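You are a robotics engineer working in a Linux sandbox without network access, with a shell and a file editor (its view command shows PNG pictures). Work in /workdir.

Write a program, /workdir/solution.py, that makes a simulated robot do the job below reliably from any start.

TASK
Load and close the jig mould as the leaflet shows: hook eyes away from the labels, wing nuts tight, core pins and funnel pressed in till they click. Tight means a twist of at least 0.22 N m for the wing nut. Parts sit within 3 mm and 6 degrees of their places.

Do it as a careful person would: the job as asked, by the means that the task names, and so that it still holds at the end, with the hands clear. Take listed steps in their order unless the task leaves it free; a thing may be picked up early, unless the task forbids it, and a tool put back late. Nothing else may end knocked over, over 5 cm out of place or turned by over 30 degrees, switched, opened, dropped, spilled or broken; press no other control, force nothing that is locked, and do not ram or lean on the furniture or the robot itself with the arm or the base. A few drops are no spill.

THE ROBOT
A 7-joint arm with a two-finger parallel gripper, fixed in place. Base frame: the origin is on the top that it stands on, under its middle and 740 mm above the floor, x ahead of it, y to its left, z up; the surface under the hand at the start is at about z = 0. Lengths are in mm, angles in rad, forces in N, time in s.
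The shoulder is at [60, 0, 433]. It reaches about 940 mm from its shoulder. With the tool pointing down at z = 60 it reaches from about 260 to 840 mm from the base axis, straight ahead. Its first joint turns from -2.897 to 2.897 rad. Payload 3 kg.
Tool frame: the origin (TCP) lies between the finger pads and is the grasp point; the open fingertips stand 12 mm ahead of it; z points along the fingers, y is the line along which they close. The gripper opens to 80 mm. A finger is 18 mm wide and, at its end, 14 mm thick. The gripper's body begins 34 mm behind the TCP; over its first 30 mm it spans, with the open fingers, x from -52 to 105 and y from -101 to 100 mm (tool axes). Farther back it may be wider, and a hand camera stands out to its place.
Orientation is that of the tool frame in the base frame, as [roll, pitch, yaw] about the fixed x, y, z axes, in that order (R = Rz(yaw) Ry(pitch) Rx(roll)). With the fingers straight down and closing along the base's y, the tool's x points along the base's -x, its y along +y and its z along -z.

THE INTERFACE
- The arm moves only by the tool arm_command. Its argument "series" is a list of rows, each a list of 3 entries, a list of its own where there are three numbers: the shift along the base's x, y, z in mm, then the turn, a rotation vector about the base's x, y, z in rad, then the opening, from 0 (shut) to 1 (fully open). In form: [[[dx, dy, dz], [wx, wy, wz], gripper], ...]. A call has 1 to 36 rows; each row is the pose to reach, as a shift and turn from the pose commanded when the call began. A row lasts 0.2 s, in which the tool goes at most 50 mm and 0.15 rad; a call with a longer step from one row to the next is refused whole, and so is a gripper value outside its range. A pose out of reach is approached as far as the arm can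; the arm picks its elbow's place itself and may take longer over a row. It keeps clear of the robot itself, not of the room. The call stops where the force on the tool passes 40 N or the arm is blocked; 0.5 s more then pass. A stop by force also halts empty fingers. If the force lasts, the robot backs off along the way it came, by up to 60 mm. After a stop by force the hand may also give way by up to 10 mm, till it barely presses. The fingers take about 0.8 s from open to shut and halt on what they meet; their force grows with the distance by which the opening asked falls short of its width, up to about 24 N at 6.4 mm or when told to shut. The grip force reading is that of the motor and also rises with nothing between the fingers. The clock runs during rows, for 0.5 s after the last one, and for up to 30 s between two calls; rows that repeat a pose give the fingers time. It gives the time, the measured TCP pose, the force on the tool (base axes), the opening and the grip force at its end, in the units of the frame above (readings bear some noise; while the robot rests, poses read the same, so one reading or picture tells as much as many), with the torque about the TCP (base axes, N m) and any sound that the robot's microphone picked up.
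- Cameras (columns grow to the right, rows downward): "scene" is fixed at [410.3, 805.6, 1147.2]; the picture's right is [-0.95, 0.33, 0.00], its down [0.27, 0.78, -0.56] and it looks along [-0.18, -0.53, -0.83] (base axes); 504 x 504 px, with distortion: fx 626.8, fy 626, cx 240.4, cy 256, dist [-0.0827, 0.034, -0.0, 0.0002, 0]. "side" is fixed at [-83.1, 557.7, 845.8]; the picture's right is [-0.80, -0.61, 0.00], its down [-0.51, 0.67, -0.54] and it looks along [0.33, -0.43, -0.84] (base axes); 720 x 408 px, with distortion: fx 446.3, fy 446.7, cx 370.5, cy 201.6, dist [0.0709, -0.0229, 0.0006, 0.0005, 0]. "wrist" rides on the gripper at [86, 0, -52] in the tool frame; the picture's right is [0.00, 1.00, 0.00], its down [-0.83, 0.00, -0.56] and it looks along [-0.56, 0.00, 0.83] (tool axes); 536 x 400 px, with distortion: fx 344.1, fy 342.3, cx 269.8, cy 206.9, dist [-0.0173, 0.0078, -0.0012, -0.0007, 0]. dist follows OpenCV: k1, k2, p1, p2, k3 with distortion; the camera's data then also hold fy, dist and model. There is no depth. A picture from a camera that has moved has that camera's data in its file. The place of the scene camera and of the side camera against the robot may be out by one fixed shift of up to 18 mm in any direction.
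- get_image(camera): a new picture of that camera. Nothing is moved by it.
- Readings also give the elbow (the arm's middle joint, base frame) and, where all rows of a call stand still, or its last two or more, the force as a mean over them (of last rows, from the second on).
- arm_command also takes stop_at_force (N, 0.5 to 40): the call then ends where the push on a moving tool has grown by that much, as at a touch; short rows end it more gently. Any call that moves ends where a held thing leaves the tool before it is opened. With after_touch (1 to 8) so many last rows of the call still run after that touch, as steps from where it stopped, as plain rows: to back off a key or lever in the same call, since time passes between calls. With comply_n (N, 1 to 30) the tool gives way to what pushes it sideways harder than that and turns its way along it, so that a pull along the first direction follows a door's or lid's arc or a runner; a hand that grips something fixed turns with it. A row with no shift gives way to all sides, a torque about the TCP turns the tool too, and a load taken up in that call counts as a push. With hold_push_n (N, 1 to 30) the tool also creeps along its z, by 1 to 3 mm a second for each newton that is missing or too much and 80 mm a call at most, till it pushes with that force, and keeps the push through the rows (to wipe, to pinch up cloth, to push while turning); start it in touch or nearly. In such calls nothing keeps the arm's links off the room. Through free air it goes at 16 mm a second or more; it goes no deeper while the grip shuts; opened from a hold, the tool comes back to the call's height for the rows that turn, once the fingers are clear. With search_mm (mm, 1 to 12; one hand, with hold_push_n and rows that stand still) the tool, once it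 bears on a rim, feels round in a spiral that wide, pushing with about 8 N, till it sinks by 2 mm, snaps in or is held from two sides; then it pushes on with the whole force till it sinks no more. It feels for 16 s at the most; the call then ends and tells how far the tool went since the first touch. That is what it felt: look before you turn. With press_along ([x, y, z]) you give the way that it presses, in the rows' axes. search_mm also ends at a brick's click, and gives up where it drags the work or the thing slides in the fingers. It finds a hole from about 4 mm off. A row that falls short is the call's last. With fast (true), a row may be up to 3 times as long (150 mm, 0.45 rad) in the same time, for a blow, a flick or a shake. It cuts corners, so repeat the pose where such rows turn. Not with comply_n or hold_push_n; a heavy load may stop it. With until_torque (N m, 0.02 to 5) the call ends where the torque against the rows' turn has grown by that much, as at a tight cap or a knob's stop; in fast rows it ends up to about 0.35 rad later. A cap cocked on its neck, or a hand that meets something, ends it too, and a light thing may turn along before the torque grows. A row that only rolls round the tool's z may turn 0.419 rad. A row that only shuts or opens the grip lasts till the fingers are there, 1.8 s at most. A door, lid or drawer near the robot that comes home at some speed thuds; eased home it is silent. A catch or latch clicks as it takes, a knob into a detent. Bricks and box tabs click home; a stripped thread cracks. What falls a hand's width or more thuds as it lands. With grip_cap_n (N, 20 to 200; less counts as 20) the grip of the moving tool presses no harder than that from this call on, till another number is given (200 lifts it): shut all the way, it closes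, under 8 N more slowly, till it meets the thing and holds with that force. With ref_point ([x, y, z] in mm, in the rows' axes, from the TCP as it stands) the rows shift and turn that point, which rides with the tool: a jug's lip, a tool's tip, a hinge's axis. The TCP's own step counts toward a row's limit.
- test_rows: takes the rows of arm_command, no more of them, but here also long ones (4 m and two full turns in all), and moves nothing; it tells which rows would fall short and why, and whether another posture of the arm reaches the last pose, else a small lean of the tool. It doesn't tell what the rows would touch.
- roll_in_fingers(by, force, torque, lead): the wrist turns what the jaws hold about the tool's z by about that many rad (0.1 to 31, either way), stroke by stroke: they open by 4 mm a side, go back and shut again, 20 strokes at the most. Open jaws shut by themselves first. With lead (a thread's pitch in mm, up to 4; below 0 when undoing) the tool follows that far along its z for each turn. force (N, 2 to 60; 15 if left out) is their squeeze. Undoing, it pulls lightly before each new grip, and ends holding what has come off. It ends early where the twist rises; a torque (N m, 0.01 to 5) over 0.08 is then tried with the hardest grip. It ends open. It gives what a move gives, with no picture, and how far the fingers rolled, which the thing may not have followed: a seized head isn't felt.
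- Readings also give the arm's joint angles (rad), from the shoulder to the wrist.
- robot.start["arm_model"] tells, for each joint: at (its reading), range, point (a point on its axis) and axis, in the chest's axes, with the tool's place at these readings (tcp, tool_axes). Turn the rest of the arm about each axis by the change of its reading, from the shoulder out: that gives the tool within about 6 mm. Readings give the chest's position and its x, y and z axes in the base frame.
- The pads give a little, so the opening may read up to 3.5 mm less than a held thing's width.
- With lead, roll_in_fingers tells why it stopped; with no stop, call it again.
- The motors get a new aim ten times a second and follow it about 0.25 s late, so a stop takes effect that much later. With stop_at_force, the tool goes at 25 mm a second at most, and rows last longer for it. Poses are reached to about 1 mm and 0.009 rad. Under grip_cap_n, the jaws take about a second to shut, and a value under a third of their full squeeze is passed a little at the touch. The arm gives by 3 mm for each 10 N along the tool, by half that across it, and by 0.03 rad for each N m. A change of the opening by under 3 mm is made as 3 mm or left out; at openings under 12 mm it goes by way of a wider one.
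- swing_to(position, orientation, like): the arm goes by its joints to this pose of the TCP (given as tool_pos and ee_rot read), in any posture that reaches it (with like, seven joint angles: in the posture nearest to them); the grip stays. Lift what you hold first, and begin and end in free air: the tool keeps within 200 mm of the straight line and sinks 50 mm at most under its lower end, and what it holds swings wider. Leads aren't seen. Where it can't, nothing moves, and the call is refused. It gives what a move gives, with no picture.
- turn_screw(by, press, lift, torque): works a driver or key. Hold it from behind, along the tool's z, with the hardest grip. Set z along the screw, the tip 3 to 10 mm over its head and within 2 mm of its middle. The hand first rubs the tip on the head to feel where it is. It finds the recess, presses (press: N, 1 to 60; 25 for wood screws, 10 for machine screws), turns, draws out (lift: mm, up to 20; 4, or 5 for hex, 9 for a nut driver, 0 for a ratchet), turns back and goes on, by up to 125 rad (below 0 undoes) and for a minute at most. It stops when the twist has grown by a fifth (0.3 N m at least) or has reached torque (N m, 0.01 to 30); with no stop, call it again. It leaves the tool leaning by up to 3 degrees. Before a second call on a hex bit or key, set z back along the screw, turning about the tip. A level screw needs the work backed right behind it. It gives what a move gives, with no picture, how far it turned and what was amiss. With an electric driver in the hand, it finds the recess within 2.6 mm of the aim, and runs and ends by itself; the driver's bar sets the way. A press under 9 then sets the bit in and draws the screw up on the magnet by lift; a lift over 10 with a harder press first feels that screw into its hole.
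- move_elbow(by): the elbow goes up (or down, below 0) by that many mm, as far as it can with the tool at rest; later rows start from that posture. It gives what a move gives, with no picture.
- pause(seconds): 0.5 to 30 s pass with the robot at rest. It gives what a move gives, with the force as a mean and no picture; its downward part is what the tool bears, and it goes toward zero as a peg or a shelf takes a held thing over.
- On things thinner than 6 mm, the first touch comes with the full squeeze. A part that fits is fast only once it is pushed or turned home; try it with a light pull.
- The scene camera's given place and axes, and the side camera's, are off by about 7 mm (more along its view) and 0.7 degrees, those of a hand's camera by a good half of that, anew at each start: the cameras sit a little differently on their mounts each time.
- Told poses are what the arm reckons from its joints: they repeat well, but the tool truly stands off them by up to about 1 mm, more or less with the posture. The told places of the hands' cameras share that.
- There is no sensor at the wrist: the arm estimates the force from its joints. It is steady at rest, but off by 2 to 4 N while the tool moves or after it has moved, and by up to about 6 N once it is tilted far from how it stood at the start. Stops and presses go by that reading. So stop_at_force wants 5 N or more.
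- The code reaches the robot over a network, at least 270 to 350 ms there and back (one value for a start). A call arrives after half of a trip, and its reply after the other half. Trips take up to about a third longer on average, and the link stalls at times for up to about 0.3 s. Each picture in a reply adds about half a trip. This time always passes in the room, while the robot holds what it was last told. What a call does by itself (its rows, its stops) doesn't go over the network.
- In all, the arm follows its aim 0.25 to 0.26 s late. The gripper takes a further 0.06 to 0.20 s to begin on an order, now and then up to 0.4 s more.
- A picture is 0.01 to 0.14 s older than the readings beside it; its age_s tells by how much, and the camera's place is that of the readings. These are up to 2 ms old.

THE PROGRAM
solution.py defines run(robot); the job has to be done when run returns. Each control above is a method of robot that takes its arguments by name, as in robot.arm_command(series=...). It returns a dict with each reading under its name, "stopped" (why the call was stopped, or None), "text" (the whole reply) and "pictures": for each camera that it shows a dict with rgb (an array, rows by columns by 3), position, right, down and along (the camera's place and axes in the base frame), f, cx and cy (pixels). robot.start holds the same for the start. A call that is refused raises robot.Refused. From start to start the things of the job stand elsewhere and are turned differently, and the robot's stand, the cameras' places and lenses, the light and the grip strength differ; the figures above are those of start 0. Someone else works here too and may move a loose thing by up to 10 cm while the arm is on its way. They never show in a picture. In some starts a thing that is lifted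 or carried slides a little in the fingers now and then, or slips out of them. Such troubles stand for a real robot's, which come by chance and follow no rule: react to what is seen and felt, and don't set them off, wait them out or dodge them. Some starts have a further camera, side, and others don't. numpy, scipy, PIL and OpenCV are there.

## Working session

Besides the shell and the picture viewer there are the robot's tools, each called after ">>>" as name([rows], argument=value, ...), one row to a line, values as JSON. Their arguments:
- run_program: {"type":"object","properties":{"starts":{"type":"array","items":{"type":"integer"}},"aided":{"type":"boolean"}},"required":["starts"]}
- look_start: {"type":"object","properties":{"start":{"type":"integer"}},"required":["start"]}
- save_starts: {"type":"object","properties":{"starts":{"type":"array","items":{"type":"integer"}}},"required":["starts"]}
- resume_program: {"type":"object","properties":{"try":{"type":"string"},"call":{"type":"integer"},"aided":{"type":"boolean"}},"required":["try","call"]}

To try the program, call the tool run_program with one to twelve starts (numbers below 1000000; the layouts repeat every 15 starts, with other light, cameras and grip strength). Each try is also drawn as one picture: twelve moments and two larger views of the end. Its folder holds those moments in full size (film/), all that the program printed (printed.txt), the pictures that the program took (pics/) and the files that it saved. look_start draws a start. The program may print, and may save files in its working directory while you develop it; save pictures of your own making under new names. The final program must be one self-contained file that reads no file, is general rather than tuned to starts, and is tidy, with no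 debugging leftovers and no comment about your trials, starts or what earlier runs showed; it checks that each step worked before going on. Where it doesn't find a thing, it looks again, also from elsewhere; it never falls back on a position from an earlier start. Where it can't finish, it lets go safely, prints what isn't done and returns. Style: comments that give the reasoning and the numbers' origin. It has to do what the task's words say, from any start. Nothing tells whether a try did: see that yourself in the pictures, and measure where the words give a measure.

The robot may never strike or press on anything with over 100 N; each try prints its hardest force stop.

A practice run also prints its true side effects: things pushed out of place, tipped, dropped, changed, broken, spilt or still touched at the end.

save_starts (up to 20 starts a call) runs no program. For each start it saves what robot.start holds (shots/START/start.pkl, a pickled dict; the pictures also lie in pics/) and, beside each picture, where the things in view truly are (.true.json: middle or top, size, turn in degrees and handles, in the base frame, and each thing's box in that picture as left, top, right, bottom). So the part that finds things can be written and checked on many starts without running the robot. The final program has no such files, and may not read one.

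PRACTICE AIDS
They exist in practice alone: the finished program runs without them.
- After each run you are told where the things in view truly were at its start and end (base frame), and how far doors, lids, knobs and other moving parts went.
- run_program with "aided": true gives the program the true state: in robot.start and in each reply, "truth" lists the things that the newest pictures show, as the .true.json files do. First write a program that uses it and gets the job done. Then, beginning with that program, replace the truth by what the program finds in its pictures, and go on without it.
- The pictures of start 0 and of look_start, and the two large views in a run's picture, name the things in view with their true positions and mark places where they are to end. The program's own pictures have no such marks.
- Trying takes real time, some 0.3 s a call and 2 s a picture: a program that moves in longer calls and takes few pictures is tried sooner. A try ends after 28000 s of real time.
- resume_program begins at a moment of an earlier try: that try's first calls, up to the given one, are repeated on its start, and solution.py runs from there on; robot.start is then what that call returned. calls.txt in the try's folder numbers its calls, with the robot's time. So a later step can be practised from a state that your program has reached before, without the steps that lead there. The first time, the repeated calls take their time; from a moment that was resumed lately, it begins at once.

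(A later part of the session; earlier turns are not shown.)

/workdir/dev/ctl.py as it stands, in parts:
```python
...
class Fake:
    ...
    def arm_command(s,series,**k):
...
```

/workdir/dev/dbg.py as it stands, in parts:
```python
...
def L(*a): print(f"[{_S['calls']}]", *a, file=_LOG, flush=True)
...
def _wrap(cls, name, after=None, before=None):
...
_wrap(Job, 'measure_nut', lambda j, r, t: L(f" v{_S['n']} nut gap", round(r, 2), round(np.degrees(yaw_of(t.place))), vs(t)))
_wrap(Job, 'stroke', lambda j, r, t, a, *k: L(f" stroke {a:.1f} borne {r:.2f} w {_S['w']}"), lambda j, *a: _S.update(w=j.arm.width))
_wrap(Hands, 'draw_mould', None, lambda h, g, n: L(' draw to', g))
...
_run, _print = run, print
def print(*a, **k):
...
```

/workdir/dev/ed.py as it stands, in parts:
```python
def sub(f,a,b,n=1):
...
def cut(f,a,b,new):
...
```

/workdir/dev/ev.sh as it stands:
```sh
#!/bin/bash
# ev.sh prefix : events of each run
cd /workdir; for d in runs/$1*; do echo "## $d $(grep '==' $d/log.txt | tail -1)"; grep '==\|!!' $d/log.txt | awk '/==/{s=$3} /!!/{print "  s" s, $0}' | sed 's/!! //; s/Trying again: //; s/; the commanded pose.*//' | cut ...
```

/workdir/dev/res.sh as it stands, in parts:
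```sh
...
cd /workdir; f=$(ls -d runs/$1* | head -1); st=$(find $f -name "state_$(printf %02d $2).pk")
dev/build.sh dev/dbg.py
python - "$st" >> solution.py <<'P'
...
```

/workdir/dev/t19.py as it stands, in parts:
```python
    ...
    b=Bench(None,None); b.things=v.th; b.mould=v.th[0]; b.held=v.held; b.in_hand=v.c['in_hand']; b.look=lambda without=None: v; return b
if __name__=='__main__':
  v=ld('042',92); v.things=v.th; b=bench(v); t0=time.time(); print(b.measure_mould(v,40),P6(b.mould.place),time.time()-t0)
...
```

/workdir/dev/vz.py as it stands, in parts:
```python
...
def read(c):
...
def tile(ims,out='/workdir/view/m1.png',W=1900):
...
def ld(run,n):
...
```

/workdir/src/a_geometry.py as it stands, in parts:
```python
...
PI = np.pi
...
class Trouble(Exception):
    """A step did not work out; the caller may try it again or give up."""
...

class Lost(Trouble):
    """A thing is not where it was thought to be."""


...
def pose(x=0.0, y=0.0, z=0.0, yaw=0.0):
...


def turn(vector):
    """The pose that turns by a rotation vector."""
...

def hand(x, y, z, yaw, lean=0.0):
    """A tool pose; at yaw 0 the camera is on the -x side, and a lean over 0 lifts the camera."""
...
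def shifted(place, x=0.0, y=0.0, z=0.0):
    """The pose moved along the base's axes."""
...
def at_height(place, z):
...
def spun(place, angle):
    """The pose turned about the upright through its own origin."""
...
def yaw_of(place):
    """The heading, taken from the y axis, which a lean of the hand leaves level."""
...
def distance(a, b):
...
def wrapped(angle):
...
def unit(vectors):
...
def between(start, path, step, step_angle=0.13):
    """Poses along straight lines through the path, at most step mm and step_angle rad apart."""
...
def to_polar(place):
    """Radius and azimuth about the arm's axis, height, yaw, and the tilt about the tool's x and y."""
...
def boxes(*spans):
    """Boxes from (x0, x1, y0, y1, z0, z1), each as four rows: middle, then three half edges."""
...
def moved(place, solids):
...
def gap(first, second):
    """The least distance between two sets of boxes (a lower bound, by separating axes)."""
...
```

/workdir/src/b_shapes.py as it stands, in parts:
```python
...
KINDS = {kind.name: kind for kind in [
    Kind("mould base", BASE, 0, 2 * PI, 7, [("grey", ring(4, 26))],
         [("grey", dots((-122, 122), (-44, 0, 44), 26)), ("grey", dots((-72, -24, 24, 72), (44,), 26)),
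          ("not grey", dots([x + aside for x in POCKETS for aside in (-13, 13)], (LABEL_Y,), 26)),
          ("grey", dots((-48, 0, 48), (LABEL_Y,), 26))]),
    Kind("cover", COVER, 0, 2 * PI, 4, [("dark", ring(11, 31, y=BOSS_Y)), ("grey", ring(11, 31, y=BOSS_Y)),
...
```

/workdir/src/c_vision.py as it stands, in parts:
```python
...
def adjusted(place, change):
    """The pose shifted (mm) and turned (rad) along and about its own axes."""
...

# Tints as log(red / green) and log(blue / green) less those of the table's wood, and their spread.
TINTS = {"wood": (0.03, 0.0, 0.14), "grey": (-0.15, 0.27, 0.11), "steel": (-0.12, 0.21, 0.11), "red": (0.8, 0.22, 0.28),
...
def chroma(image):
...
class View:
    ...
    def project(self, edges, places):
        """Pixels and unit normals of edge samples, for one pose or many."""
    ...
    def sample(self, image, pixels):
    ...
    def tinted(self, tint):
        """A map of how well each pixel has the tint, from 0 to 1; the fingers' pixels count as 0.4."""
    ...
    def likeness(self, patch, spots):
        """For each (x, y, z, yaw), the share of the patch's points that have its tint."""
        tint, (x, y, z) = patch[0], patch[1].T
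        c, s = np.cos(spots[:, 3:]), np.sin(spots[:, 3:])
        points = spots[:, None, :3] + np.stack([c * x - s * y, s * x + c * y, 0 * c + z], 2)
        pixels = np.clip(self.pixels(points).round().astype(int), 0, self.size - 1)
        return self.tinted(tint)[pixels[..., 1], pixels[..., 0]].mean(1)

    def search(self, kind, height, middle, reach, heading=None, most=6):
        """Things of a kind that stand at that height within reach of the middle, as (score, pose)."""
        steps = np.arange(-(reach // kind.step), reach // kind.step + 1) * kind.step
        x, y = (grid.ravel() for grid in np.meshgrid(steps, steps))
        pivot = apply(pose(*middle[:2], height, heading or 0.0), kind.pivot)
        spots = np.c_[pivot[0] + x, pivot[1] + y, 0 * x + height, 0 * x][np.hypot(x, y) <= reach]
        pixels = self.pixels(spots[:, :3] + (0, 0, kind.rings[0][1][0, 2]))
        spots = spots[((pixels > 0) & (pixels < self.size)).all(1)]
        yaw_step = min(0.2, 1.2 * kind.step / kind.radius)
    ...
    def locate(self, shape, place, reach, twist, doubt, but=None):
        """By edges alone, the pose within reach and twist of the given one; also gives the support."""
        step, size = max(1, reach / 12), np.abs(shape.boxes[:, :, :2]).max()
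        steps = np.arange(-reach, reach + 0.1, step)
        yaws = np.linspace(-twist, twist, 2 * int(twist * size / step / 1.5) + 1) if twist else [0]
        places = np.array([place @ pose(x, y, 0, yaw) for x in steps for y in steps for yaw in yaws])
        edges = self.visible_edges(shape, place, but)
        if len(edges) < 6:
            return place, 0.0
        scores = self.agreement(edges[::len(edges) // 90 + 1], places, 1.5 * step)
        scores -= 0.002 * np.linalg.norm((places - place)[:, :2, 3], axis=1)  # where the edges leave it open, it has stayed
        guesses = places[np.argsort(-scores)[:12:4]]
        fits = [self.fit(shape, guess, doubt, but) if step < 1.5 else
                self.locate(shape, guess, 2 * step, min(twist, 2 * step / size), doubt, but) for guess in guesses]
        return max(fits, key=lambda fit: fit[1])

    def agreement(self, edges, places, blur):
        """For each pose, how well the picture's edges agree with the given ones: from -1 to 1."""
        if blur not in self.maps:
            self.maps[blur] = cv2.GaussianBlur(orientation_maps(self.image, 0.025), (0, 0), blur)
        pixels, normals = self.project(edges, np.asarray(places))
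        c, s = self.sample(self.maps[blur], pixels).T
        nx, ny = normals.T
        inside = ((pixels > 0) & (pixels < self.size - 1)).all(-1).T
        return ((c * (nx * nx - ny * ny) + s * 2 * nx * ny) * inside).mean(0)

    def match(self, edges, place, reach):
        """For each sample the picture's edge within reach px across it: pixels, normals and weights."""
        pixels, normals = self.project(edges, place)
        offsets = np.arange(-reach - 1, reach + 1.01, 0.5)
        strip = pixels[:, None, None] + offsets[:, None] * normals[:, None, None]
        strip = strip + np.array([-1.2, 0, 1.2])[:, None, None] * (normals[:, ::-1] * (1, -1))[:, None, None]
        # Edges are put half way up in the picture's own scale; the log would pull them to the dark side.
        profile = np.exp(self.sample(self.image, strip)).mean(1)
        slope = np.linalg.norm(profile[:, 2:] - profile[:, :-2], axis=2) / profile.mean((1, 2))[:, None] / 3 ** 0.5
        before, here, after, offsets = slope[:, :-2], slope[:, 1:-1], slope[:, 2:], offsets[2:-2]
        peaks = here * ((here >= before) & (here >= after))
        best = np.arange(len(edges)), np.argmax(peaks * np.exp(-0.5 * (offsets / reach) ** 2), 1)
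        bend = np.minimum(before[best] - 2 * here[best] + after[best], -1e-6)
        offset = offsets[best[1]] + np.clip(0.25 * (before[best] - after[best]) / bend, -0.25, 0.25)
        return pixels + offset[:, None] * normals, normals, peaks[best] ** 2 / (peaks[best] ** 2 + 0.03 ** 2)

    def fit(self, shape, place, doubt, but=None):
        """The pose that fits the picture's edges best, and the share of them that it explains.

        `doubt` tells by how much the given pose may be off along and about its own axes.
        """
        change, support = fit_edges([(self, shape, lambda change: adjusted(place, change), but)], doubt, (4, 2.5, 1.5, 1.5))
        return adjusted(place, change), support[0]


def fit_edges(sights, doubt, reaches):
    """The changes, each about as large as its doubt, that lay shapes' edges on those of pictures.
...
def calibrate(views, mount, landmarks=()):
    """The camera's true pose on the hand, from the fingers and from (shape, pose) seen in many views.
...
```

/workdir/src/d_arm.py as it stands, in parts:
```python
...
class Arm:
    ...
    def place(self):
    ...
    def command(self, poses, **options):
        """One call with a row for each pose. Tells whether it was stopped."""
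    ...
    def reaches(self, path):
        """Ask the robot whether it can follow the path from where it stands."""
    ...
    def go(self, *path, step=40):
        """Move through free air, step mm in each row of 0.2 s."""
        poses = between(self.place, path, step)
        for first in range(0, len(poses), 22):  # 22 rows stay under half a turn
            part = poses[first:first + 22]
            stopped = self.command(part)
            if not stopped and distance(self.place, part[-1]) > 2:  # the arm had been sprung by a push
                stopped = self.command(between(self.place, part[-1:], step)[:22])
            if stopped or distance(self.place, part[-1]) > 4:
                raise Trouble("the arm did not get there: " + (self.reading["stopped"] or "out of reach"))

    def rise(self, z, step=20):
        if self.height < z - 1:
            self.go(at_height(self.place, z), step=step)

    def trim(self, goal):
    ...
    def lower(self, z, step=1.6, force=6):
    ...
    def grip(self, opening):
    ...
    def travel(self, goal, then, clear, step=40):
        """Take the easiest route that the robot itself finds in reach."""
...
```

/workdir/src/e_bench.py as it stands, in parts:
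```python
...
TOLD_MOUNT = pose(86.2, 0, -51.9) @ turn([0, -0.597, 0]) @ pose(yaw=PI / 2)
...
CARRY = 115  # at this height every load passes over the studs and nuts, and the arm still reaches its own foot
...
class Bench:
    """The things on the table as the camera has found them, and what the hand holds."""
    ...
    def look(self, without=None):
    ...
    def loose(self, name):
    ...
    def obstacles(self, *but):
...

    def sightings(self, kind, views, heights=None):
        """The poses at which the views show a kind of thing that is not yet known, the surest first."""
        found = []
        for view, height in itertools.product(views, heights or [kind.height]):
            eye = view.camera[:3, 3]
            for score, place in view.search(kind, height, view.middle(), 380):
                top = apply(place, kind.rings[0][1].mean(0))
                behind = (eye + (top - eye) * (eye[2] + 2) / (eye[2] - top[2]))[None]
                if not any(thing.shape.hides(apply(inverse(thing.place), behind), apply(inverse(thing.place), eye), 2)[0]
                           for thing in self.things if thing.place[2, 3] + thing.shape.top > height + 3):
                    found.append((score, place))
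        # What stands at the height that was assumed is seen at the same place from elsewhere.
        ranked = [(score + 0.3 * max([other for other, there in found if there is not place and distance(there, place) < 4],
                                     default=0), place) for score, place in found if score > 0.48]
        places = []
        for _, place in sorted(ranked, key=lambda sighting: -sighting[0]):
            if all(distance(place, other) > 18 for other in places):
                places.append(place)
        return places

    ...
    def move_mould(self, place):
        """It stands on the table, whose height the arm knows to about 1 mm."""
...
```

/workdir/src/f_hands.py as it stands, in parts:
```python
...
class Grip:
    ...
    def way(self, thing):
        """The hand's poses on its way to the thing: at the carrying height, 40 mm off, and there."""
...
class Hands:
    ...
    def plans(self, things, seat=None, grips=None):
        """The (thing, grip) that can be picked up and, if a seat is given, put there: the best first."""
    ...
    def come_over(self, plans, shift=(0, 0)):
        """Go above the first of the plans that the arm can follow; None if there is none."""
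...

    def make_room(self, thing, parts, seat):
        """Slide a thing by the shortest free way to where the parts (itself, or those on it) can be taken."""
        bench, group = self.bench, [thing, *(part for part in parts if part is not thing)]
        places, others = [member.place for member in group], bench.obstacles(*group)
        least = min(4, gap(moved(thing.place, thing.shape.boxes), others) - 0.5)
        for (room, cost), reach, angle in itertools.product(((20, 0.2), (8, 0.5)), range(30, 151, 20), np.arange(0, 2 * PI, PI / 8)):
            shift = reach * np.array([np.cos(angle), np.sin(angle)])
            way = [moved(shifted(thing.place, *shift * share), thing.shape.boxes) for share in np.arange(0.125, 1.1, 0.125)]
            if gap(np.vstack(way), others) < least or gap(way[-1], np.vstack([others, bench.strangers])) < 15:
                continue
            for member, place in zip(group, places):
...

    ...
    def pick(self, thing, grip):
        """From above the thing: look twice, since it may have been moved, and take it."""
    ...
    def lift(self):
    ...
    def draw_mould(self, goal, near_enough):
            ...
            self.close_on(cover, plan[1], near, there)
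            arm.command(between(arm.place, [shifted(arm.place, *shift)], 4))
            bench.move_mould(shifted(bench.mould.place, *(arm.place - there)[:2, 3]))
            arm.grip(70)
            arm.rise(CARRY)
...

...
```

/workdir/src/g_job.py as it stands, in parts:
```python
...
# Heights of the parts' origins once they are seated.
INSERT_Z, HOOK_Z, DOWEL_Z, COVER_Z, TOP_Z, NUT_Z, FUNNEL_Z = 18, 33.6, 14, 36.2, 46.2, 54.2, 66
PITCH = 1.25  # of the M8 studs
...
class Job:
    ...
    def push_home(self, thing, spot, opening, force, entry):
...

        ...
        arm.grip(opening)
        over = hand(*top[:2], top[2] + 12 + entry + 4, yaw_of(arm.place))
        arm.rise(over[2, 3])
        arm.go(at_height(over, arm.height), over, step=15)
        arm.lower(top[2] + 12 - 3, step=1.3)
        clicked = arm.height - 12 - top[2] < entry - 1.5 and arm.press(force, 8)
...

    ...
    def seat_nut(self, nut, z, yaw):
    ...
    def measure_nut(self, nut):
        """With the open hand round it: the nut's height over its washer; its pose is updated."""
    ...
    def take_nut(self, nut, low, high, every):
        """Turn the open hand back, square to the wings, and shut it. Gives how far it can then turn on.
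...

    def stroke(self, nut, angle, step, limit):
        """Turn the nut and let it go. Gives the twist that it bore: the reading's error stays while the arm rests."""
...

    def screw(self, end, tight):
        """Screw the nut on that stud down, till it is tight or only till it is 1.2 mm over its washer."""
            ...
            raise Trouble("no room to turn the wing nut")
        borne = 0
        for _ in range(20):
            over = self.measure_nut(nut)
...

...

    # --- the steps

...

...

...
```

View /workdir/runs/044_start63/film.png

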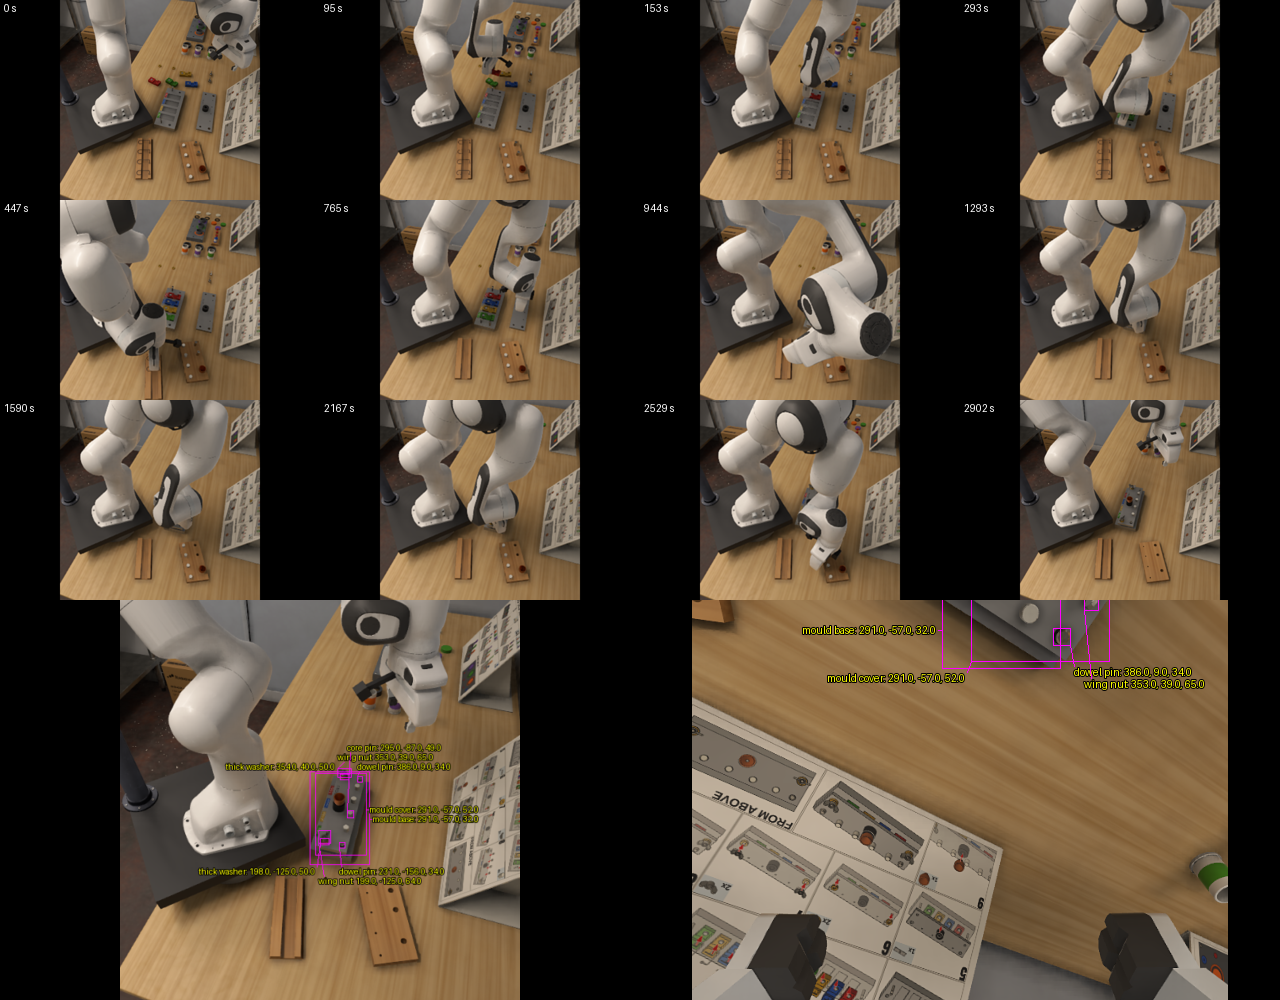

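```bash
cd /workdir; grep -h "let go at" -B3 runs/044_start63/log.txt | grep -o "heard.*" | sort | uniq -c; for r in runs/03[5-9]* runs/04[0-2]*; do grep -h -A22 "== 2[5-9] the funnel" $r/log.txt 2>/dev/null | grep "let go\|pushed\|search" | cut -c1-170; done
cat > dev/t21.py <<'E'
from vz import *
import resource
V=[ld('044_start61',n) for n in range(1,11)]
w=np.median([chroma(v.image[::4,::4]) for v in V],(0,1,2)); b=Bench(None,None)
for v in V: v.wood=w; v.things=[]
m=calibrate(V,TOLD_MOUNT)
for k in KINDS:
    t=time.time(); n=len(b.sightings(KINDS[k],V)); print(k,n,round(time.time()-t,1),resource.getrusage(0).ru_maxrss//1024,end='; ')
E
cd dev; python t21.py
```

```text
      5 heard: snap
```

```bash
cd /workdir/dev; tail -2 ../solution.py; sed -i 's/end=.; .)/end="; ",flush=True)/' t21.py; python t21.py; echo rc $?; grep -n "def print" -A3 dbg.py; ls log.txt; cut -c1-900 log.txt
```

```text
STOP, STATE, SKIP, TESTS, GO_ON = None, None, (), False, False
GO_ON=True; TRIES=3
rc 0
116:def print(*a, **k):
117-    if 'file' in k: _print(*a, **k)
118-    else: L('!!', *a)
119-def run(robot):
log.txt
[0] !! mould base 1 4.8 369
[0] !! cover 1 3.5 369
[0] !! red insert 1 0.8 369
[0] !! blue insert 1 0.9 369
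[0] !! yellow insert 1 0.8 369
[0] !! green insert 1 0.7 369
[0] !! hook 4 18.0 1967
[0] !! dowel 6 2.4 1967
[0] !! washer 2 2.3 1967
[0] !! wing nut 2 13.5 1967
[0] !! core pin 4 2.3 1967
[0] !! funnel 1 1.3 1967
[0] !! leaflet 1 2.7 1967
```

```bash
cd /workdir; cat > /tmp/e4.py <<'E'
import sys; sys.path.insert(0,'dev')
from ed import *
A='src/a_geometry.py'; C='src/c_vision.py'; D='src/d_arm.py'; E='src/e_bench.py'; H='src/f_hands.py'; J='src/g_job.py'
# memory
cut(C,'''        tint, (x, y, z) = patch[0], patch[1].T''','''    def search(''','''        tint, (x, y, z), shares = patch[0], patch[1].T, []
        for part in np.array_split(spots, len(spots) // 5000 + 1):  # in parts, to spare the memory
            c, s = np.cos(part[:, 3:]), np.sin(part[:, 3:])
            points = part[:, None, :3] + np.stack([c * x - s * y, s * x + c * y, 0 * c + z], 2)
            pixels = np.clip(self.pixels(points).round().astype(int), 0, self.size - 1)
            shares.append(self.tinted(tint)[pixels[..., 1], pixels[..., 0]].mean(1))
        return np.concatenate(shares)

''')
cut(C,'''        pixels, normals = self.project(edges, np.asarray(places))''','''    def match(''','''        scores = []
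        for part in np.array_split(places, len(places) // 1000 + 1):
            pixels, normals = self.project(edges, part)
            c, s = self.sample(self.maps[blur], pixels).T
            nx, ny = normals.T
            inside = ((pixels > 0) & (pixels < self.size - 1)).all(-1).T
            scores.append(((c * (nx * nx - ny * ny) + s * 2 * nx * ny) * inside).mean(0))
        return np.concatenate(scores)

''')
# fits in the base's axes
sub(C,'''# Tints as log''','''def nudged(place, change):
    """The pose shifted and turned along and about the base's axes through its origin."""
    return pose(*place[:3, 3] + change[:3]) @ turn(change[3:]) @ pose(*-place[:3, 3]) @ place


# Tints as log''')
sub(C,'''may be off along and about its own axes.
        """
        change, support = fit_edges([(self, shape, lambda change: adjusted(place, change), but)], doubt, (4, 2.5, 1.5, 1.5))
        return adjusted(place, change), support[0]''','''may be off along and about the base's axes.
        """
        change, support = fit_edges([(self, shape, lambda change: nudged(place, change), but)], doubt, (4, 2.5, 1.5, 1.5))
        return nudged(place, change), support[0]''')
sub(C,'''        places = np.array([place @ pose(x, y, 0, yaw) for x in steps for y in steps for yaw in yaws])
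''','''        places = np.array([pose(x, y) @ turned for turned in (spun(place, yaw) for yaw in yaws) for x in steps for y in steps])
''')
# rising near the column
sub(A,'''class Lost(Trouble):''','''class FellShort(Trouble):
    """The arm's reach has ended on its way."""


class Lost(Trouble):''')
sub(D,'''            if stopped or distance(self.place, part[-1]) > 4:
                raise Trouble("the arm did not get there: " + (self.reading["stopped"] or "out of reach"))

    def rise(self, z, step=20):
        if self.height < z - 1:
            self.go(at_height(self.place, z), step=step)
''','''            if stopped:
                raise Trouble("the arm " + self.reading["stopped"].partition(";")[0])
            if distance(self.place, part[-1]) > 4:
                raise FellShort("the arm did not get there")

    def rise(self, z, step=20):
        """Go straight up; where the reach ends, go on aslant towards the middle of the arm's range."""
        if self.height < z - 1:
            try:
                self.go(at_height(self.place, z), step=step)
            except FellShort:
                radius, azimuth = to_polar(self.place)[:2]
                aside = 45 * np.sign(450 - radius) * np.array([np.cos(azimuth), np.sin(azimuth)])
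                self.go(shifted(at_height(self.place, z), *aside), step=step)
''')
# drawing
sub(H,'''            arm.command(between(arm.place, [shifted(arm.place, *shift)], 4))
            bench.move_mould(shifted(bench.mould.place, *(arm.place - there)[:2, 3]))
''','''            # The arm and the pads give by about 6 mm before the mould follows.
            arm.command(between(arm.place, [shifted(arm.place, *shift + 6 * unit(shift))], 4))
            bench.move_mould(shifted(bench.mould.place, *shift))
''')
# pressing
cut(J,'''        over = hand(*top[:2], top[2] + 12 + entry + 4, yaw_of(arm.place))''','''        arm.lower(top[2] + 12 - 3, step=1.3)''','''        arm.rise(top[2] + 12 + entry + 4)
        over = self.hands.stand_over(top + (0, 0, 12 + entry + 4), entry + 4)
        arm.go(at_height(over, arm.height), over, step=15)
''')
sub(H,'''    def make_room(self''','''    def stand_over(self, point, depth):
        """An upright pose at the point from which the hand can go so far down, and up again.

        Close to the column the arm may have to take another posture for it.
        """
        arm = self.arm
        overs = [hand(*point, yaw_of(arm.place) + half) for half in (0, PI)]
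        if arm.reaches([at_height(overs[0], arm.height), shifted(overs[0], z=-depth), shifted(overs[0], z=25)]):
            return overs[0]
        arm.rise(CARRY)
        for over in overs:
            try:
                self.bench.travel(at_height(over, CARRY), [shifted(over, z=-depth)])
                return over
            except NoWay:
                continue
        raise Trouble("the hand cannot stand over the part")

    def make_room(self''')
sub(J,'NUT_Z, FUNNEL_Z = 18, 33.6, 14, 36.2, 46.2, 54.2, 66','NUT_Z, FUNNEL_Z = 18, 33.6, 14, 36.2, 46.2, 54.2, 67.5')
# tightening
cut(J,'''    def stroke(self, nut, angle, step, limit):''','''    def screw(self''','''    def leave_nut(self, nut, first_yaw):
        """Open the hand after a stroke. Gives the twist that it bore: the reading's error stays while the arm rests."""
        arm = self.arm
        turned = (first_yaw - yaw_of(arm.place) + 0.3) % (2 * PI) - 0.3
        self.seat_nut(nut, nut.place[2, 3] - turned * PITCH / (2 * PI), yaw_of(arm.place) + PI / 2 * (arm.width > 26))
        twist = arm.reading["torque"][2]
        arm.grip(50)
        return twist - arm.reading["torque"][2]

''')
cut(J,'''        borne = 0
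        for _ in range(20):''','''    # --- the steps''','''        resisted = False
        for _ in range(20):
            over = self.measure_nut(nut)
            due = (over - (0.2 if tight else 1.2)) * 2 * PI / PITCH
            if due < 1.5 or (resisted and over < 2):
                break
            resisted = self.run_down(nut, due, low, high)
        else:
            raise Trouble("the wing nut does not go down")
        if tight:
            self.tighten(nut, low, high)

    def run_down(self, nut, due, low, high):
        """Turn the nut by that angle in up to four strokes. Tells whether it began to resist."""
        for _ in range(4):
            angle, first_yaw = min(self.take_nut(nut, low, high, PI / 2), due, 5), yaw_of(self.arm.place)
            resisted = self.twist(-angle, 0.3, until_torque=0.45)
            self.leave_nut(nut, first_yaw)
            due -= angle
            if due < 0.6 or resisted:
                break
        return resisted

    def tighten(self, nut, low, high):
        """Turn till the twist rises, then on in small steps: a stop takes the load off, so it is read between them.

        The twist is read to about 0.08 N m, so 0.45 leaves a wide margin over the 0.22 that are asked.
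        At over 1 N m the whole mould would turn on the table.
        """
        arm = self.arm
        for _ in range(12):
            room = self.take_nut(nut, low, high, PI if high - low > 4 else PI / 2)
            first_yaw, slack = yaw_of(arm.place), arm.reading["torque"][2]
            if self.twist(-min(room - 0.3, 3.5), 0.1, until_torque=0.4):
                while arm.reading["torque"][2] - slack < 0.7 and (first_yaw - yaw_of(arm.place) + 0.3) % (2 * PI) < room + 0.25:
                    if self.twist(-0.08, 0.08) or "out of reach" in arm.reading["text"]:
                        break
            borne = self.leave_nut(nut, first_yaw)
            if self.measure_nut(nut) < 1.5 and borne > 0.45:
                return
        raise Trouble("the wing nut does not get tight")

''')
sub('dev/dbg.py','''_wrap(Job, 'stroke', lambda j, r, t, a, *k: L(f" stroke {a:.1f} borne {r:.2f} w {_S['w']}")''','''_wrap(Job, 'leave_nut', lambda j, r, t, a: L(f" stroke {(a - yaw_of(j.arm.place) + .3) % (2 * PI) - .3:.1f} borne {r:.2f} w {_S['w']}")''')
sub('dev/dbg.py','''    else: L('!!', *a)
''','''    elif _S['job'] and _S['calls'] and isinstance(_S['job'].arm.robot, _Robot): L('!!', *a)
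    else: _print(*a, **k)
''')
sub(E,'''    def sightings(self''','''    def views_round(self, spot):
        """Up to three pictures of a spot from close by, each from another side."""
        views, arm = [], self.arm
        self.arm.grip(80)
        yaws = list(yaw_of(arm.place) + np.arange(0, 2 * PI, PI / 4))
        while yaws and len(views) < 3:
            yaws.sort(key=lambda yaw: abs(wrapped(yaw - yaw_of(arm.place))))
            try:
                self.travel(hand(*spot[:2], CARRY + 25, yaws.pop(0)))
                views.append(self.look())
            except NoWay:
                continue
        return views

    def sightings(self''')
E
python /tmp/e4.py; dev/build.sh dev/dbg.py; (cd dev; python t21.py)
cat > dev/drop.py <<'E'
def _drop(job, name, where):
    import random
    arm, bench, hands = job.arm, job.bench, job.hands
    rng = random.Random(_S['calls'])
    plan = hands.come_over(hands.plans(bench.loose(name)))
    if not plan: return L('!! no plan')
    hands.pick(*plan); hands.lift()
    goal = bench.mould.place @ pose(rng.uniform(-90, 90), rng.uniform(-10, 30))
    if where == 'table':
        for _ in range(300):
            goal = bench.mould.place @ pose(rng.uniform(-330, 330), rng.uniform(-60, 150))
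            if to_polar(goal)[0] > 270 and gap(moved(goal, boxes((-45, 45, -45, 45, 0, 20))), np.vstack([bench.obstacles(), bench.strangers])) > 5: break
    az = to_polar(goal)[1]
    goal = hand(*goal[:2, 3], CARRY, az + PI * (to_polar(goal)[0] < 300) + rng.uniform(-.5, .5))
    d = rng.choice([0, 10, 30]) * np.array([np.sin(az), -np.cos(az)]) * rng.choice([-1, 1])
    bench.travel(shifted(goal, *-3 * d))
    rows = [[[*(d * k).tolist(), 0.], [0, 0, 0], 0. if k < 2 else min(1., (arm.width + 25) / 80)] for k in range(1, 6)]
    arm.reading = arm.robot.arm_command(series=rows); arm.opening = arm.width
    bench.things.remove(bench.held); bench.held = None
    L('DROPPED', name, where, goal[:2, 3].round(), 'v', np.hypot(*d) * 5, 'views from', _S['n'] + 1)
    bench.views_round(goal[:3, 3]); bench.arm.go(at_height(arm.place, CARRY))
def _drop_steps(job):
    return [('survey', job.find_parts)] + [(n, _drop, job, n, w) for n, w in DROPS]
_steps = _drop_steps
Job.survey = None
GO_ON, TRIES = True, 1
DROPS = [('hook', 'table'), ('hook', 'mould'), ('dowel', 'table'), ('dowel', 'mould'), ('core pin', 'table'), ('core pin', 'mould'), ('funnel', 'table'),
         ('wing nut', 'table'), ('wing nut', 'mould'), ('core pin', 'table'), ('core pin', 'table'), ('hook', 'table'), ('hook', 'mould'), ('washer', 'mould'), ('red insert', 'mould'), ('blue insert', 'mould')]
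E
dev/build.sh dev/dbg.py dev/drop.py; rm -f runs/044_start6[124578]/v*.pkl.bak
```

```text
mould base 1 4.2 167; cover 1 3.3 182; red insert 1 0.9 202; blue insert 1 1.0 213; yellow insert 1 1.0 223; green insert 1 1.0 233; hook 4 12.1 395; dowel 6 2.1 395; washer 2 1.9 395; wing nut 2 8.8 395; core pin 4 2.3 395; funnel 1 1.3 395; leaflet 1 2.7 395; 
```

>>> run_program(starts=[75,77,85], aided=true)

```text
start 75: the program ran to its end; ended at 707 s after 450 calls; force stops 0; side effects: none; picture: runs/045_start75/film.png
truly, at the start (base frame, mm): mould base middle [245.0, 65.0, 32.0], turned -90.0 degrees; cavity insert middle [176.0, 350.0, 9.0], turned -70.0 degrees; heavy jig hook middle [206.0, -156.0, 19.0], turned -107.0 degrees; cavity insert middle [388.0, 281.0, 9.0], turned -69.0 degrees; heavy jig hook middle [192.0, -202.0, 19.0], turned -107.0 degrees; cavity insert middle [433.0, 347.0, 9.0], turned -102.0 degrees; heavy jig hook middle [178.0, -248.0, 19.0], turned -107.0 degrees; cavity insert middle [162.0, 242.0, 9.0], turned -67.0 degrees; heavy jig hook middle [165.0, -294.0, 19.0], turned -107.0 degrees; dowel pin middle [358.0, -174.0, 27.0], turned -85.0 degrees; dowel pin middle [361.0, -222.0, 27.0], turned -85.0 degrees; mould cover middle [421.0, 62.0, 16.0], turned -87.0 degrees; thick washer middle [190.0, 421.0, 4.0], turned -96.0 degrees; thick washer middle [256.0, 437.0, 4.0], turned -118.0 degrees; wing nut middle [314.0, 334.0, 11.0], turned -49.0 degrees; wing nut middle [335.0, 413.0, 11.0], turned -106.0 degrees
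truly, at the end (base frame, mm): mould base middle [245.0, 65.0, 32.0], turned -90.0 degrees; cavity insert middle [244.0, 146.0, 35.0], turned 129.0 degrees; heavy jig hook middle [206.0, -156.0, 19.0], turned -107.0 degrees; cavity insert middle [255.0, -20.0, 42.0], turned 96.0 degrees; heavy jig hook middle [249.0, -84.0, 1.0], turned -84.0 degrees; cavity insert middle [433.0, 347.0, 9.0], turned -102.0 degrees; heavy jig hook middle [263.0, 50.0, 24.0], turned 110.0 degrees; cavity insert middle [162.0, 242.0, 9.0], turned -67.0 degrees; heavy jig hook middle [265.0, 273.0, 1.0], turned -50.0 degrees; dowel pin middle [268.0, 136.0, 28.0], turned 43.0 degrees; dowel pin middle [284.0, 268.0, 6.0], turned 58.0 degrees; mould cover middle [421.0, 62.0, 16.0], turned -87.0 degrees; thick washer middle [190.0, 421.0, 4.0], turned -96.0 degrees; thick washer middle [275.0, 120.0, 30.0], turned 3.0 degrees; wing nut middle [264.0, -3.0, 29.0], turned 0.0 degrees; wing nut middle [340.0, -116.0, 11.0], turned 147.0 degrees

start 77: the program ran to its end; ended at 836 s after 520 calls; force stops 0; side effects: none; picture: runs/045_start77/film.png
truly, at the start (base frame, mm): mould base middle [290.0, -56.0, 32.0], turned -135.0 degrees; cavity insert middle [312.0, 174.0, 9.0], turned -152.0 degrees; heavy jig hook middle [205.0, -223.0, 19.0], turned -135.0 degrees; cavity insert middle [516.0, 19.0, 9.0], turned -152.0 degrees; heavy jig hook middle [171.0, -257.0, 19.0], turned -135.0 degrees; cavity insert middle [503.0, 131.0, 9.0], turned -144.0 degrees; heavy jig hook middle [137.0, -291.0, 19.0], turned -135.0 degrees; cavity insert middle [281.0, 100.0, 9.0], turned -157.0 degrees; heavy jig hook middle [103.0, -325.0, 19.0], turned -135.0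 degrees; dowel pin middle [285.0, -345.0, 27.0], turned -122.0 degrees; dowel pin middle [259.0, -386.0, 27.0], turned -122.0 degrees; mould cover middle [399.0, -150.0, 16.0], turned -127.0 degrees; thick washer middle [391.0, 232.0, 4.0], turned -106.0 degrees; thick washer middle [550.0, 234.0, 4.0], turned -167.0 degrees; wing nut middle [593.0, 106.0, 11.0], turned -77.0 degrees; wing nut middle [609.0, 221.0, 11.0], turned -131.0 degrees
truly, at the end (base frame, mm): mould base middle [290.0, -56.0, 32.0], turned -135.0 degrees; cavity insert middle [346.0, -17.0, 39.0], turned -87.0 degrees; heavy jig hook middle [388.0, 95.0, 1.0], turned -168.0 degrees; cavity insert middle [244.0, -116.0, 36.0], turned 65.0 degrees; heavy jig hook middle [263.0, -100.0, 28.0], turned -121.0 degrees; cavity insert middle [503.0, 131.0, 9.0], turned -144.0 degrees; heavy jig hook middle [364.0, 73.0, 1.0], turned -146.0 degrees; cavity insert middle [281.0, 100.0, 9.0], turned -157.0 degrees; heavy jig hook middle [253.0, -81.0, 33.0], turned 6.0 degrees; dowel pin middle [279.0, -92.0, 38.0], turned 141.0 degrees; dowel pin middle [485.0, 63.0, 6.0], turned -16.0 degrees; mould cover middle [399.0, -150.0, 16.0], turned -127.0 degrees; thick washer middle [391.0, 232.0, 4.0], turned -106.0 degrees; thick washer middle [356.0, -14.0, 46.0], turned -34.0 degrees; wing nut middle [308.0, -31.0, 26.0], turned 164.0 degrees; wing nut middle [330.0, 98.0, 8.0], turned 17.0 degrees

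start 85: the program ran to its end; ended at 725 s after 458 calls; force stops 0; side effects: none; picture: runs/045_start85/film.png
truly, at the start (base frame, mm): mould base middle [245.0, 65.0, 32.0], turned -90.0 degrees; cavity insert middle [127.0, 317.0, 9.0], turned -124.0 degrees; heavy jig hook middle [226.0, -147.0, 19.0], turned -102.0 degrees; cavity insert middle [369.0, 272.0, 9.0], turned -104.0 degrees; heavy jig hook middle [216.0, -194.0, 19.0], turned -102.0 degrees; cavity insert middle [314.0, 361.0, 9.0], turned -93.0 degrees; heavy jig hook middle [206.0, -241.0, 19.0], turned -102.0 degrees; cavity insert middle [245.0, 246.0, 9.0], turned -126.0 degrees; heavy jig hook middle [195.0, -288.0, 19.0], turned -102.0 degrees; dowel pin middle [361.0, -186.0, 27.0], turned -82.0 degrees; dowel pin middle [368.0, -233.0, 27.0], turned -82.0 degrees; mould cover middle [413.0, 84.0, 16.0], turned -76.0 degrees; thick washer middle [212.0, 393.0, 4.0], turned -79.0 degrees; thick washer middle [197.0, 347.0, 4.0], turned -73.0 degrees; wing nut middle [272.0, 456.0, 11.0], turned -33.0 degrees; wing nut middle [390.0, 336.0, 11.0], turned -139.0 degrees
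truly, at the end (base frame, mm): mould base middle [245.0, 65.0, 32.0], turned -90.0 degrees; cavity insert middle [290.0, 154.0, 35.0], turned -81.0 degrees; heavy jig hook middle [226.0, -147.0, 19.0], turned -102.0 degrees; cavity insert middle [252.0, 51.0, 42.0], turned 113.0 degrees; heavy jig hook middle [384.0, -117.0, 1.0], turned 51.0 degrees; cavity insert middle [314.0, 361.0, 9.0], turned -93.0 degrees; heavy jig hook middle [264.0, 43.0, 24.0], turned -88.0 degrees; cavity insert middle [245.0, 246.0, 9.0], turned -126.0 degrees; heavy jig hook middle [372.0, -138.0, 1.0], turned -123.0 degrees; dowel pin middle [238.0, 202.0, 20.0], turned 130.0 degrees; dowel pin middle [357.0, -60.0, 6.0], turned -73.0 degrees; mould cover middle [413.0, 84.0, 16.0], turned -76.0 degrees; thick washer middle [212.0, 393.0, 4.0], turned -79.0 degrees; thick washer middle [251.0, -9.0, 22.0], turned -48.0 degrees; wing nut middle [234.0, 31.0, 31.0], turned 18.0 degrees; wing nut middle [377.0, -109.0, 11.0], turned 148.0 degrees
```

```bash
cd /workdir; dev/ev.sh 045 | cut -c1-110; cat > dev/t22.py <<'E'
from vz import *
import re
def drops(pre='045'):
    D=[]
    for f in sorted(glob.glob(f'/workdir/runs/{pre}*/log.txt')):
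        for m in re.finditer(r'DROPPED (.*) (table|mould) \[ *(\S+) +(\S+) *\] v (\S+) views from (\d+)',open(f).read()):
            D.append((f.split('/')[-2],m[1],m[2],np.array([float(m[3]),float(m[4])]),float(m[5]),int(m[6])))
    return D
if __name__=='__main__':
    ims=[]
    for k,(run,name,where,xy,v,n) in enumerate(drops()):
        if sys.argv[1]!=where: continue
        w=ld(run,n); im=w.picture['rgb'][10:330,70:470,::-1]; im=cv2.resize((255*(im/255.)**.7).astype(np.uint8),None,fx=.78,fy=.78,interpolation=cv2.INTER_AREA)
        cv2.putText(im,f'{k} {name} v{v:.0f}',(2,12),0,.45,(255,255,255)); ims.append(im)
    tile(ims,W=1880)
E
cd dev; python t22.py table
```

```text
## runs/045_start75 [417] == 16 blue insert t 659.2 cpu 62 wall 552 
  s7 [214] FAILED Lost('the fingers did not close on the funnel') 
  s13 [357] no plan
  s16 [450] The mould is loaded and closed.
## runs/045_start77 [487] == 16 blue insert t 778.7 cpu 82 wall 668 
  s16 [520] The mould is loaded and closed.
## runs/045_start85 [424] == 16 blue insert t 667.9 cpu 66 wall 571 
  s13 [380] no plan
  s16 [458] The mould is loaded and closed.
```

View /workdir/view/m1.png

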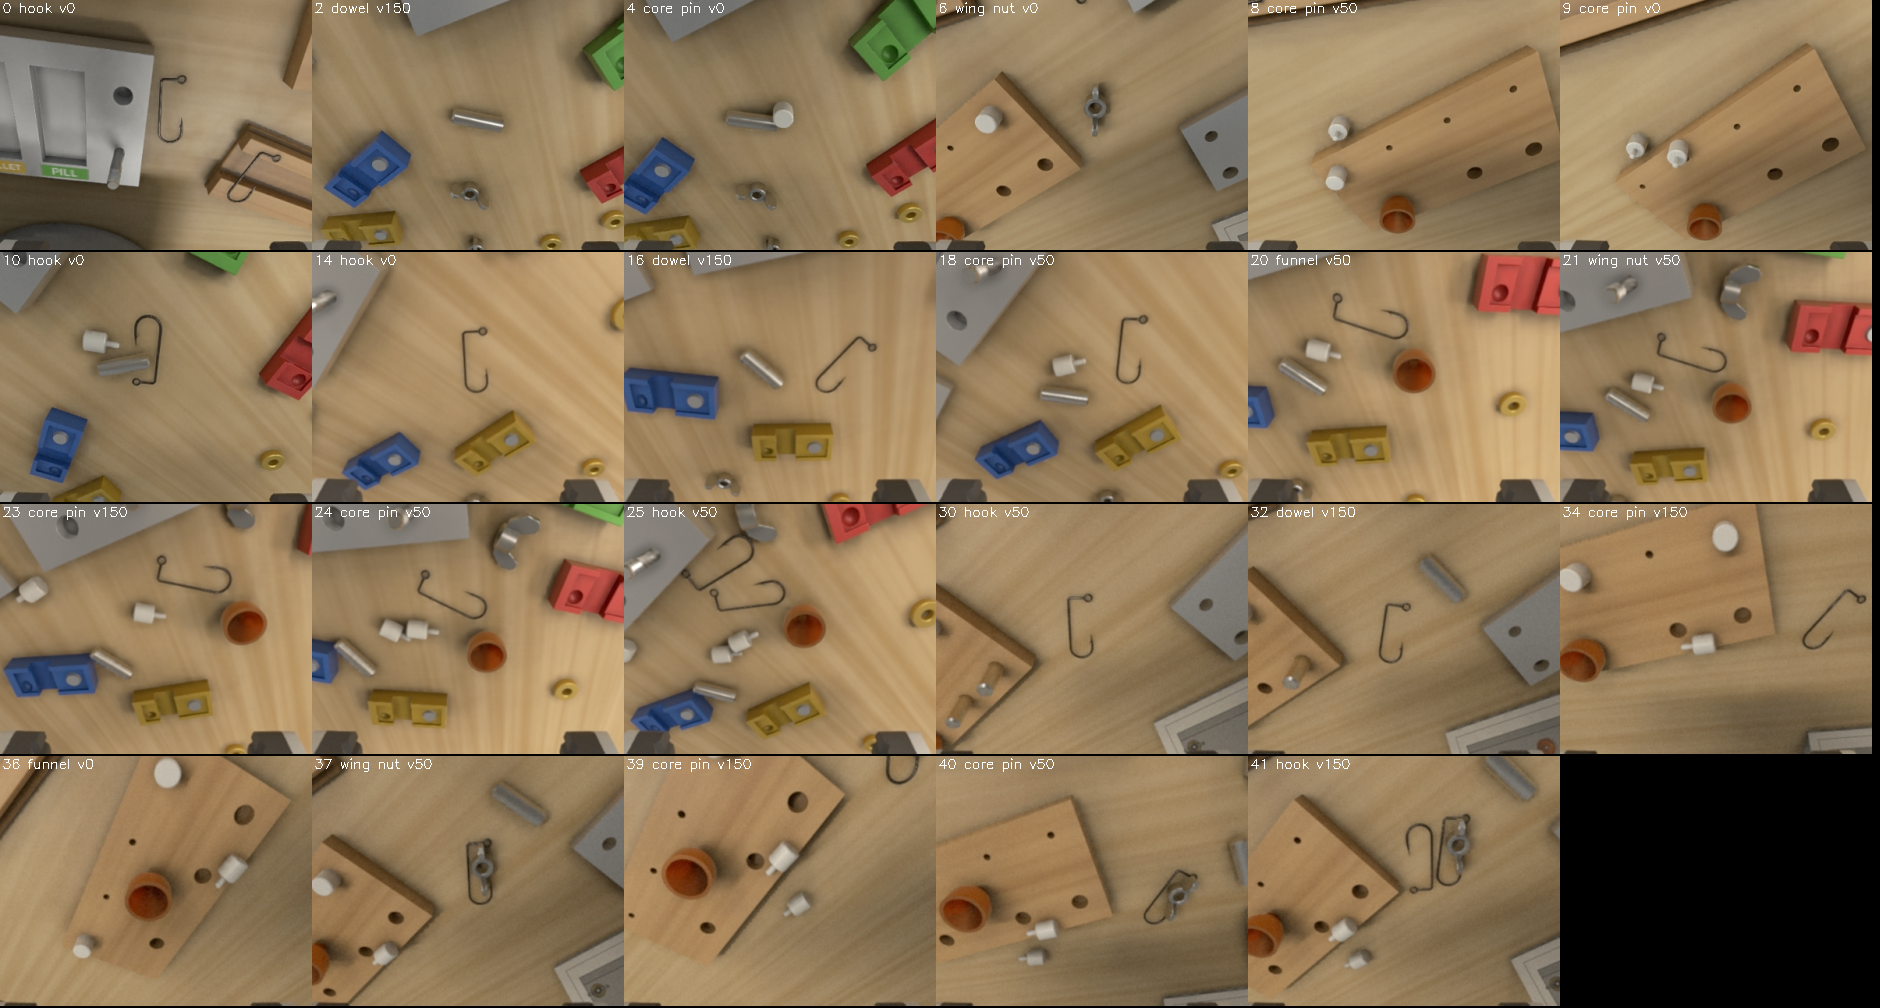

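```bash
cd /workdir/dev; python t22.py mould
```

```text
(no output)
```

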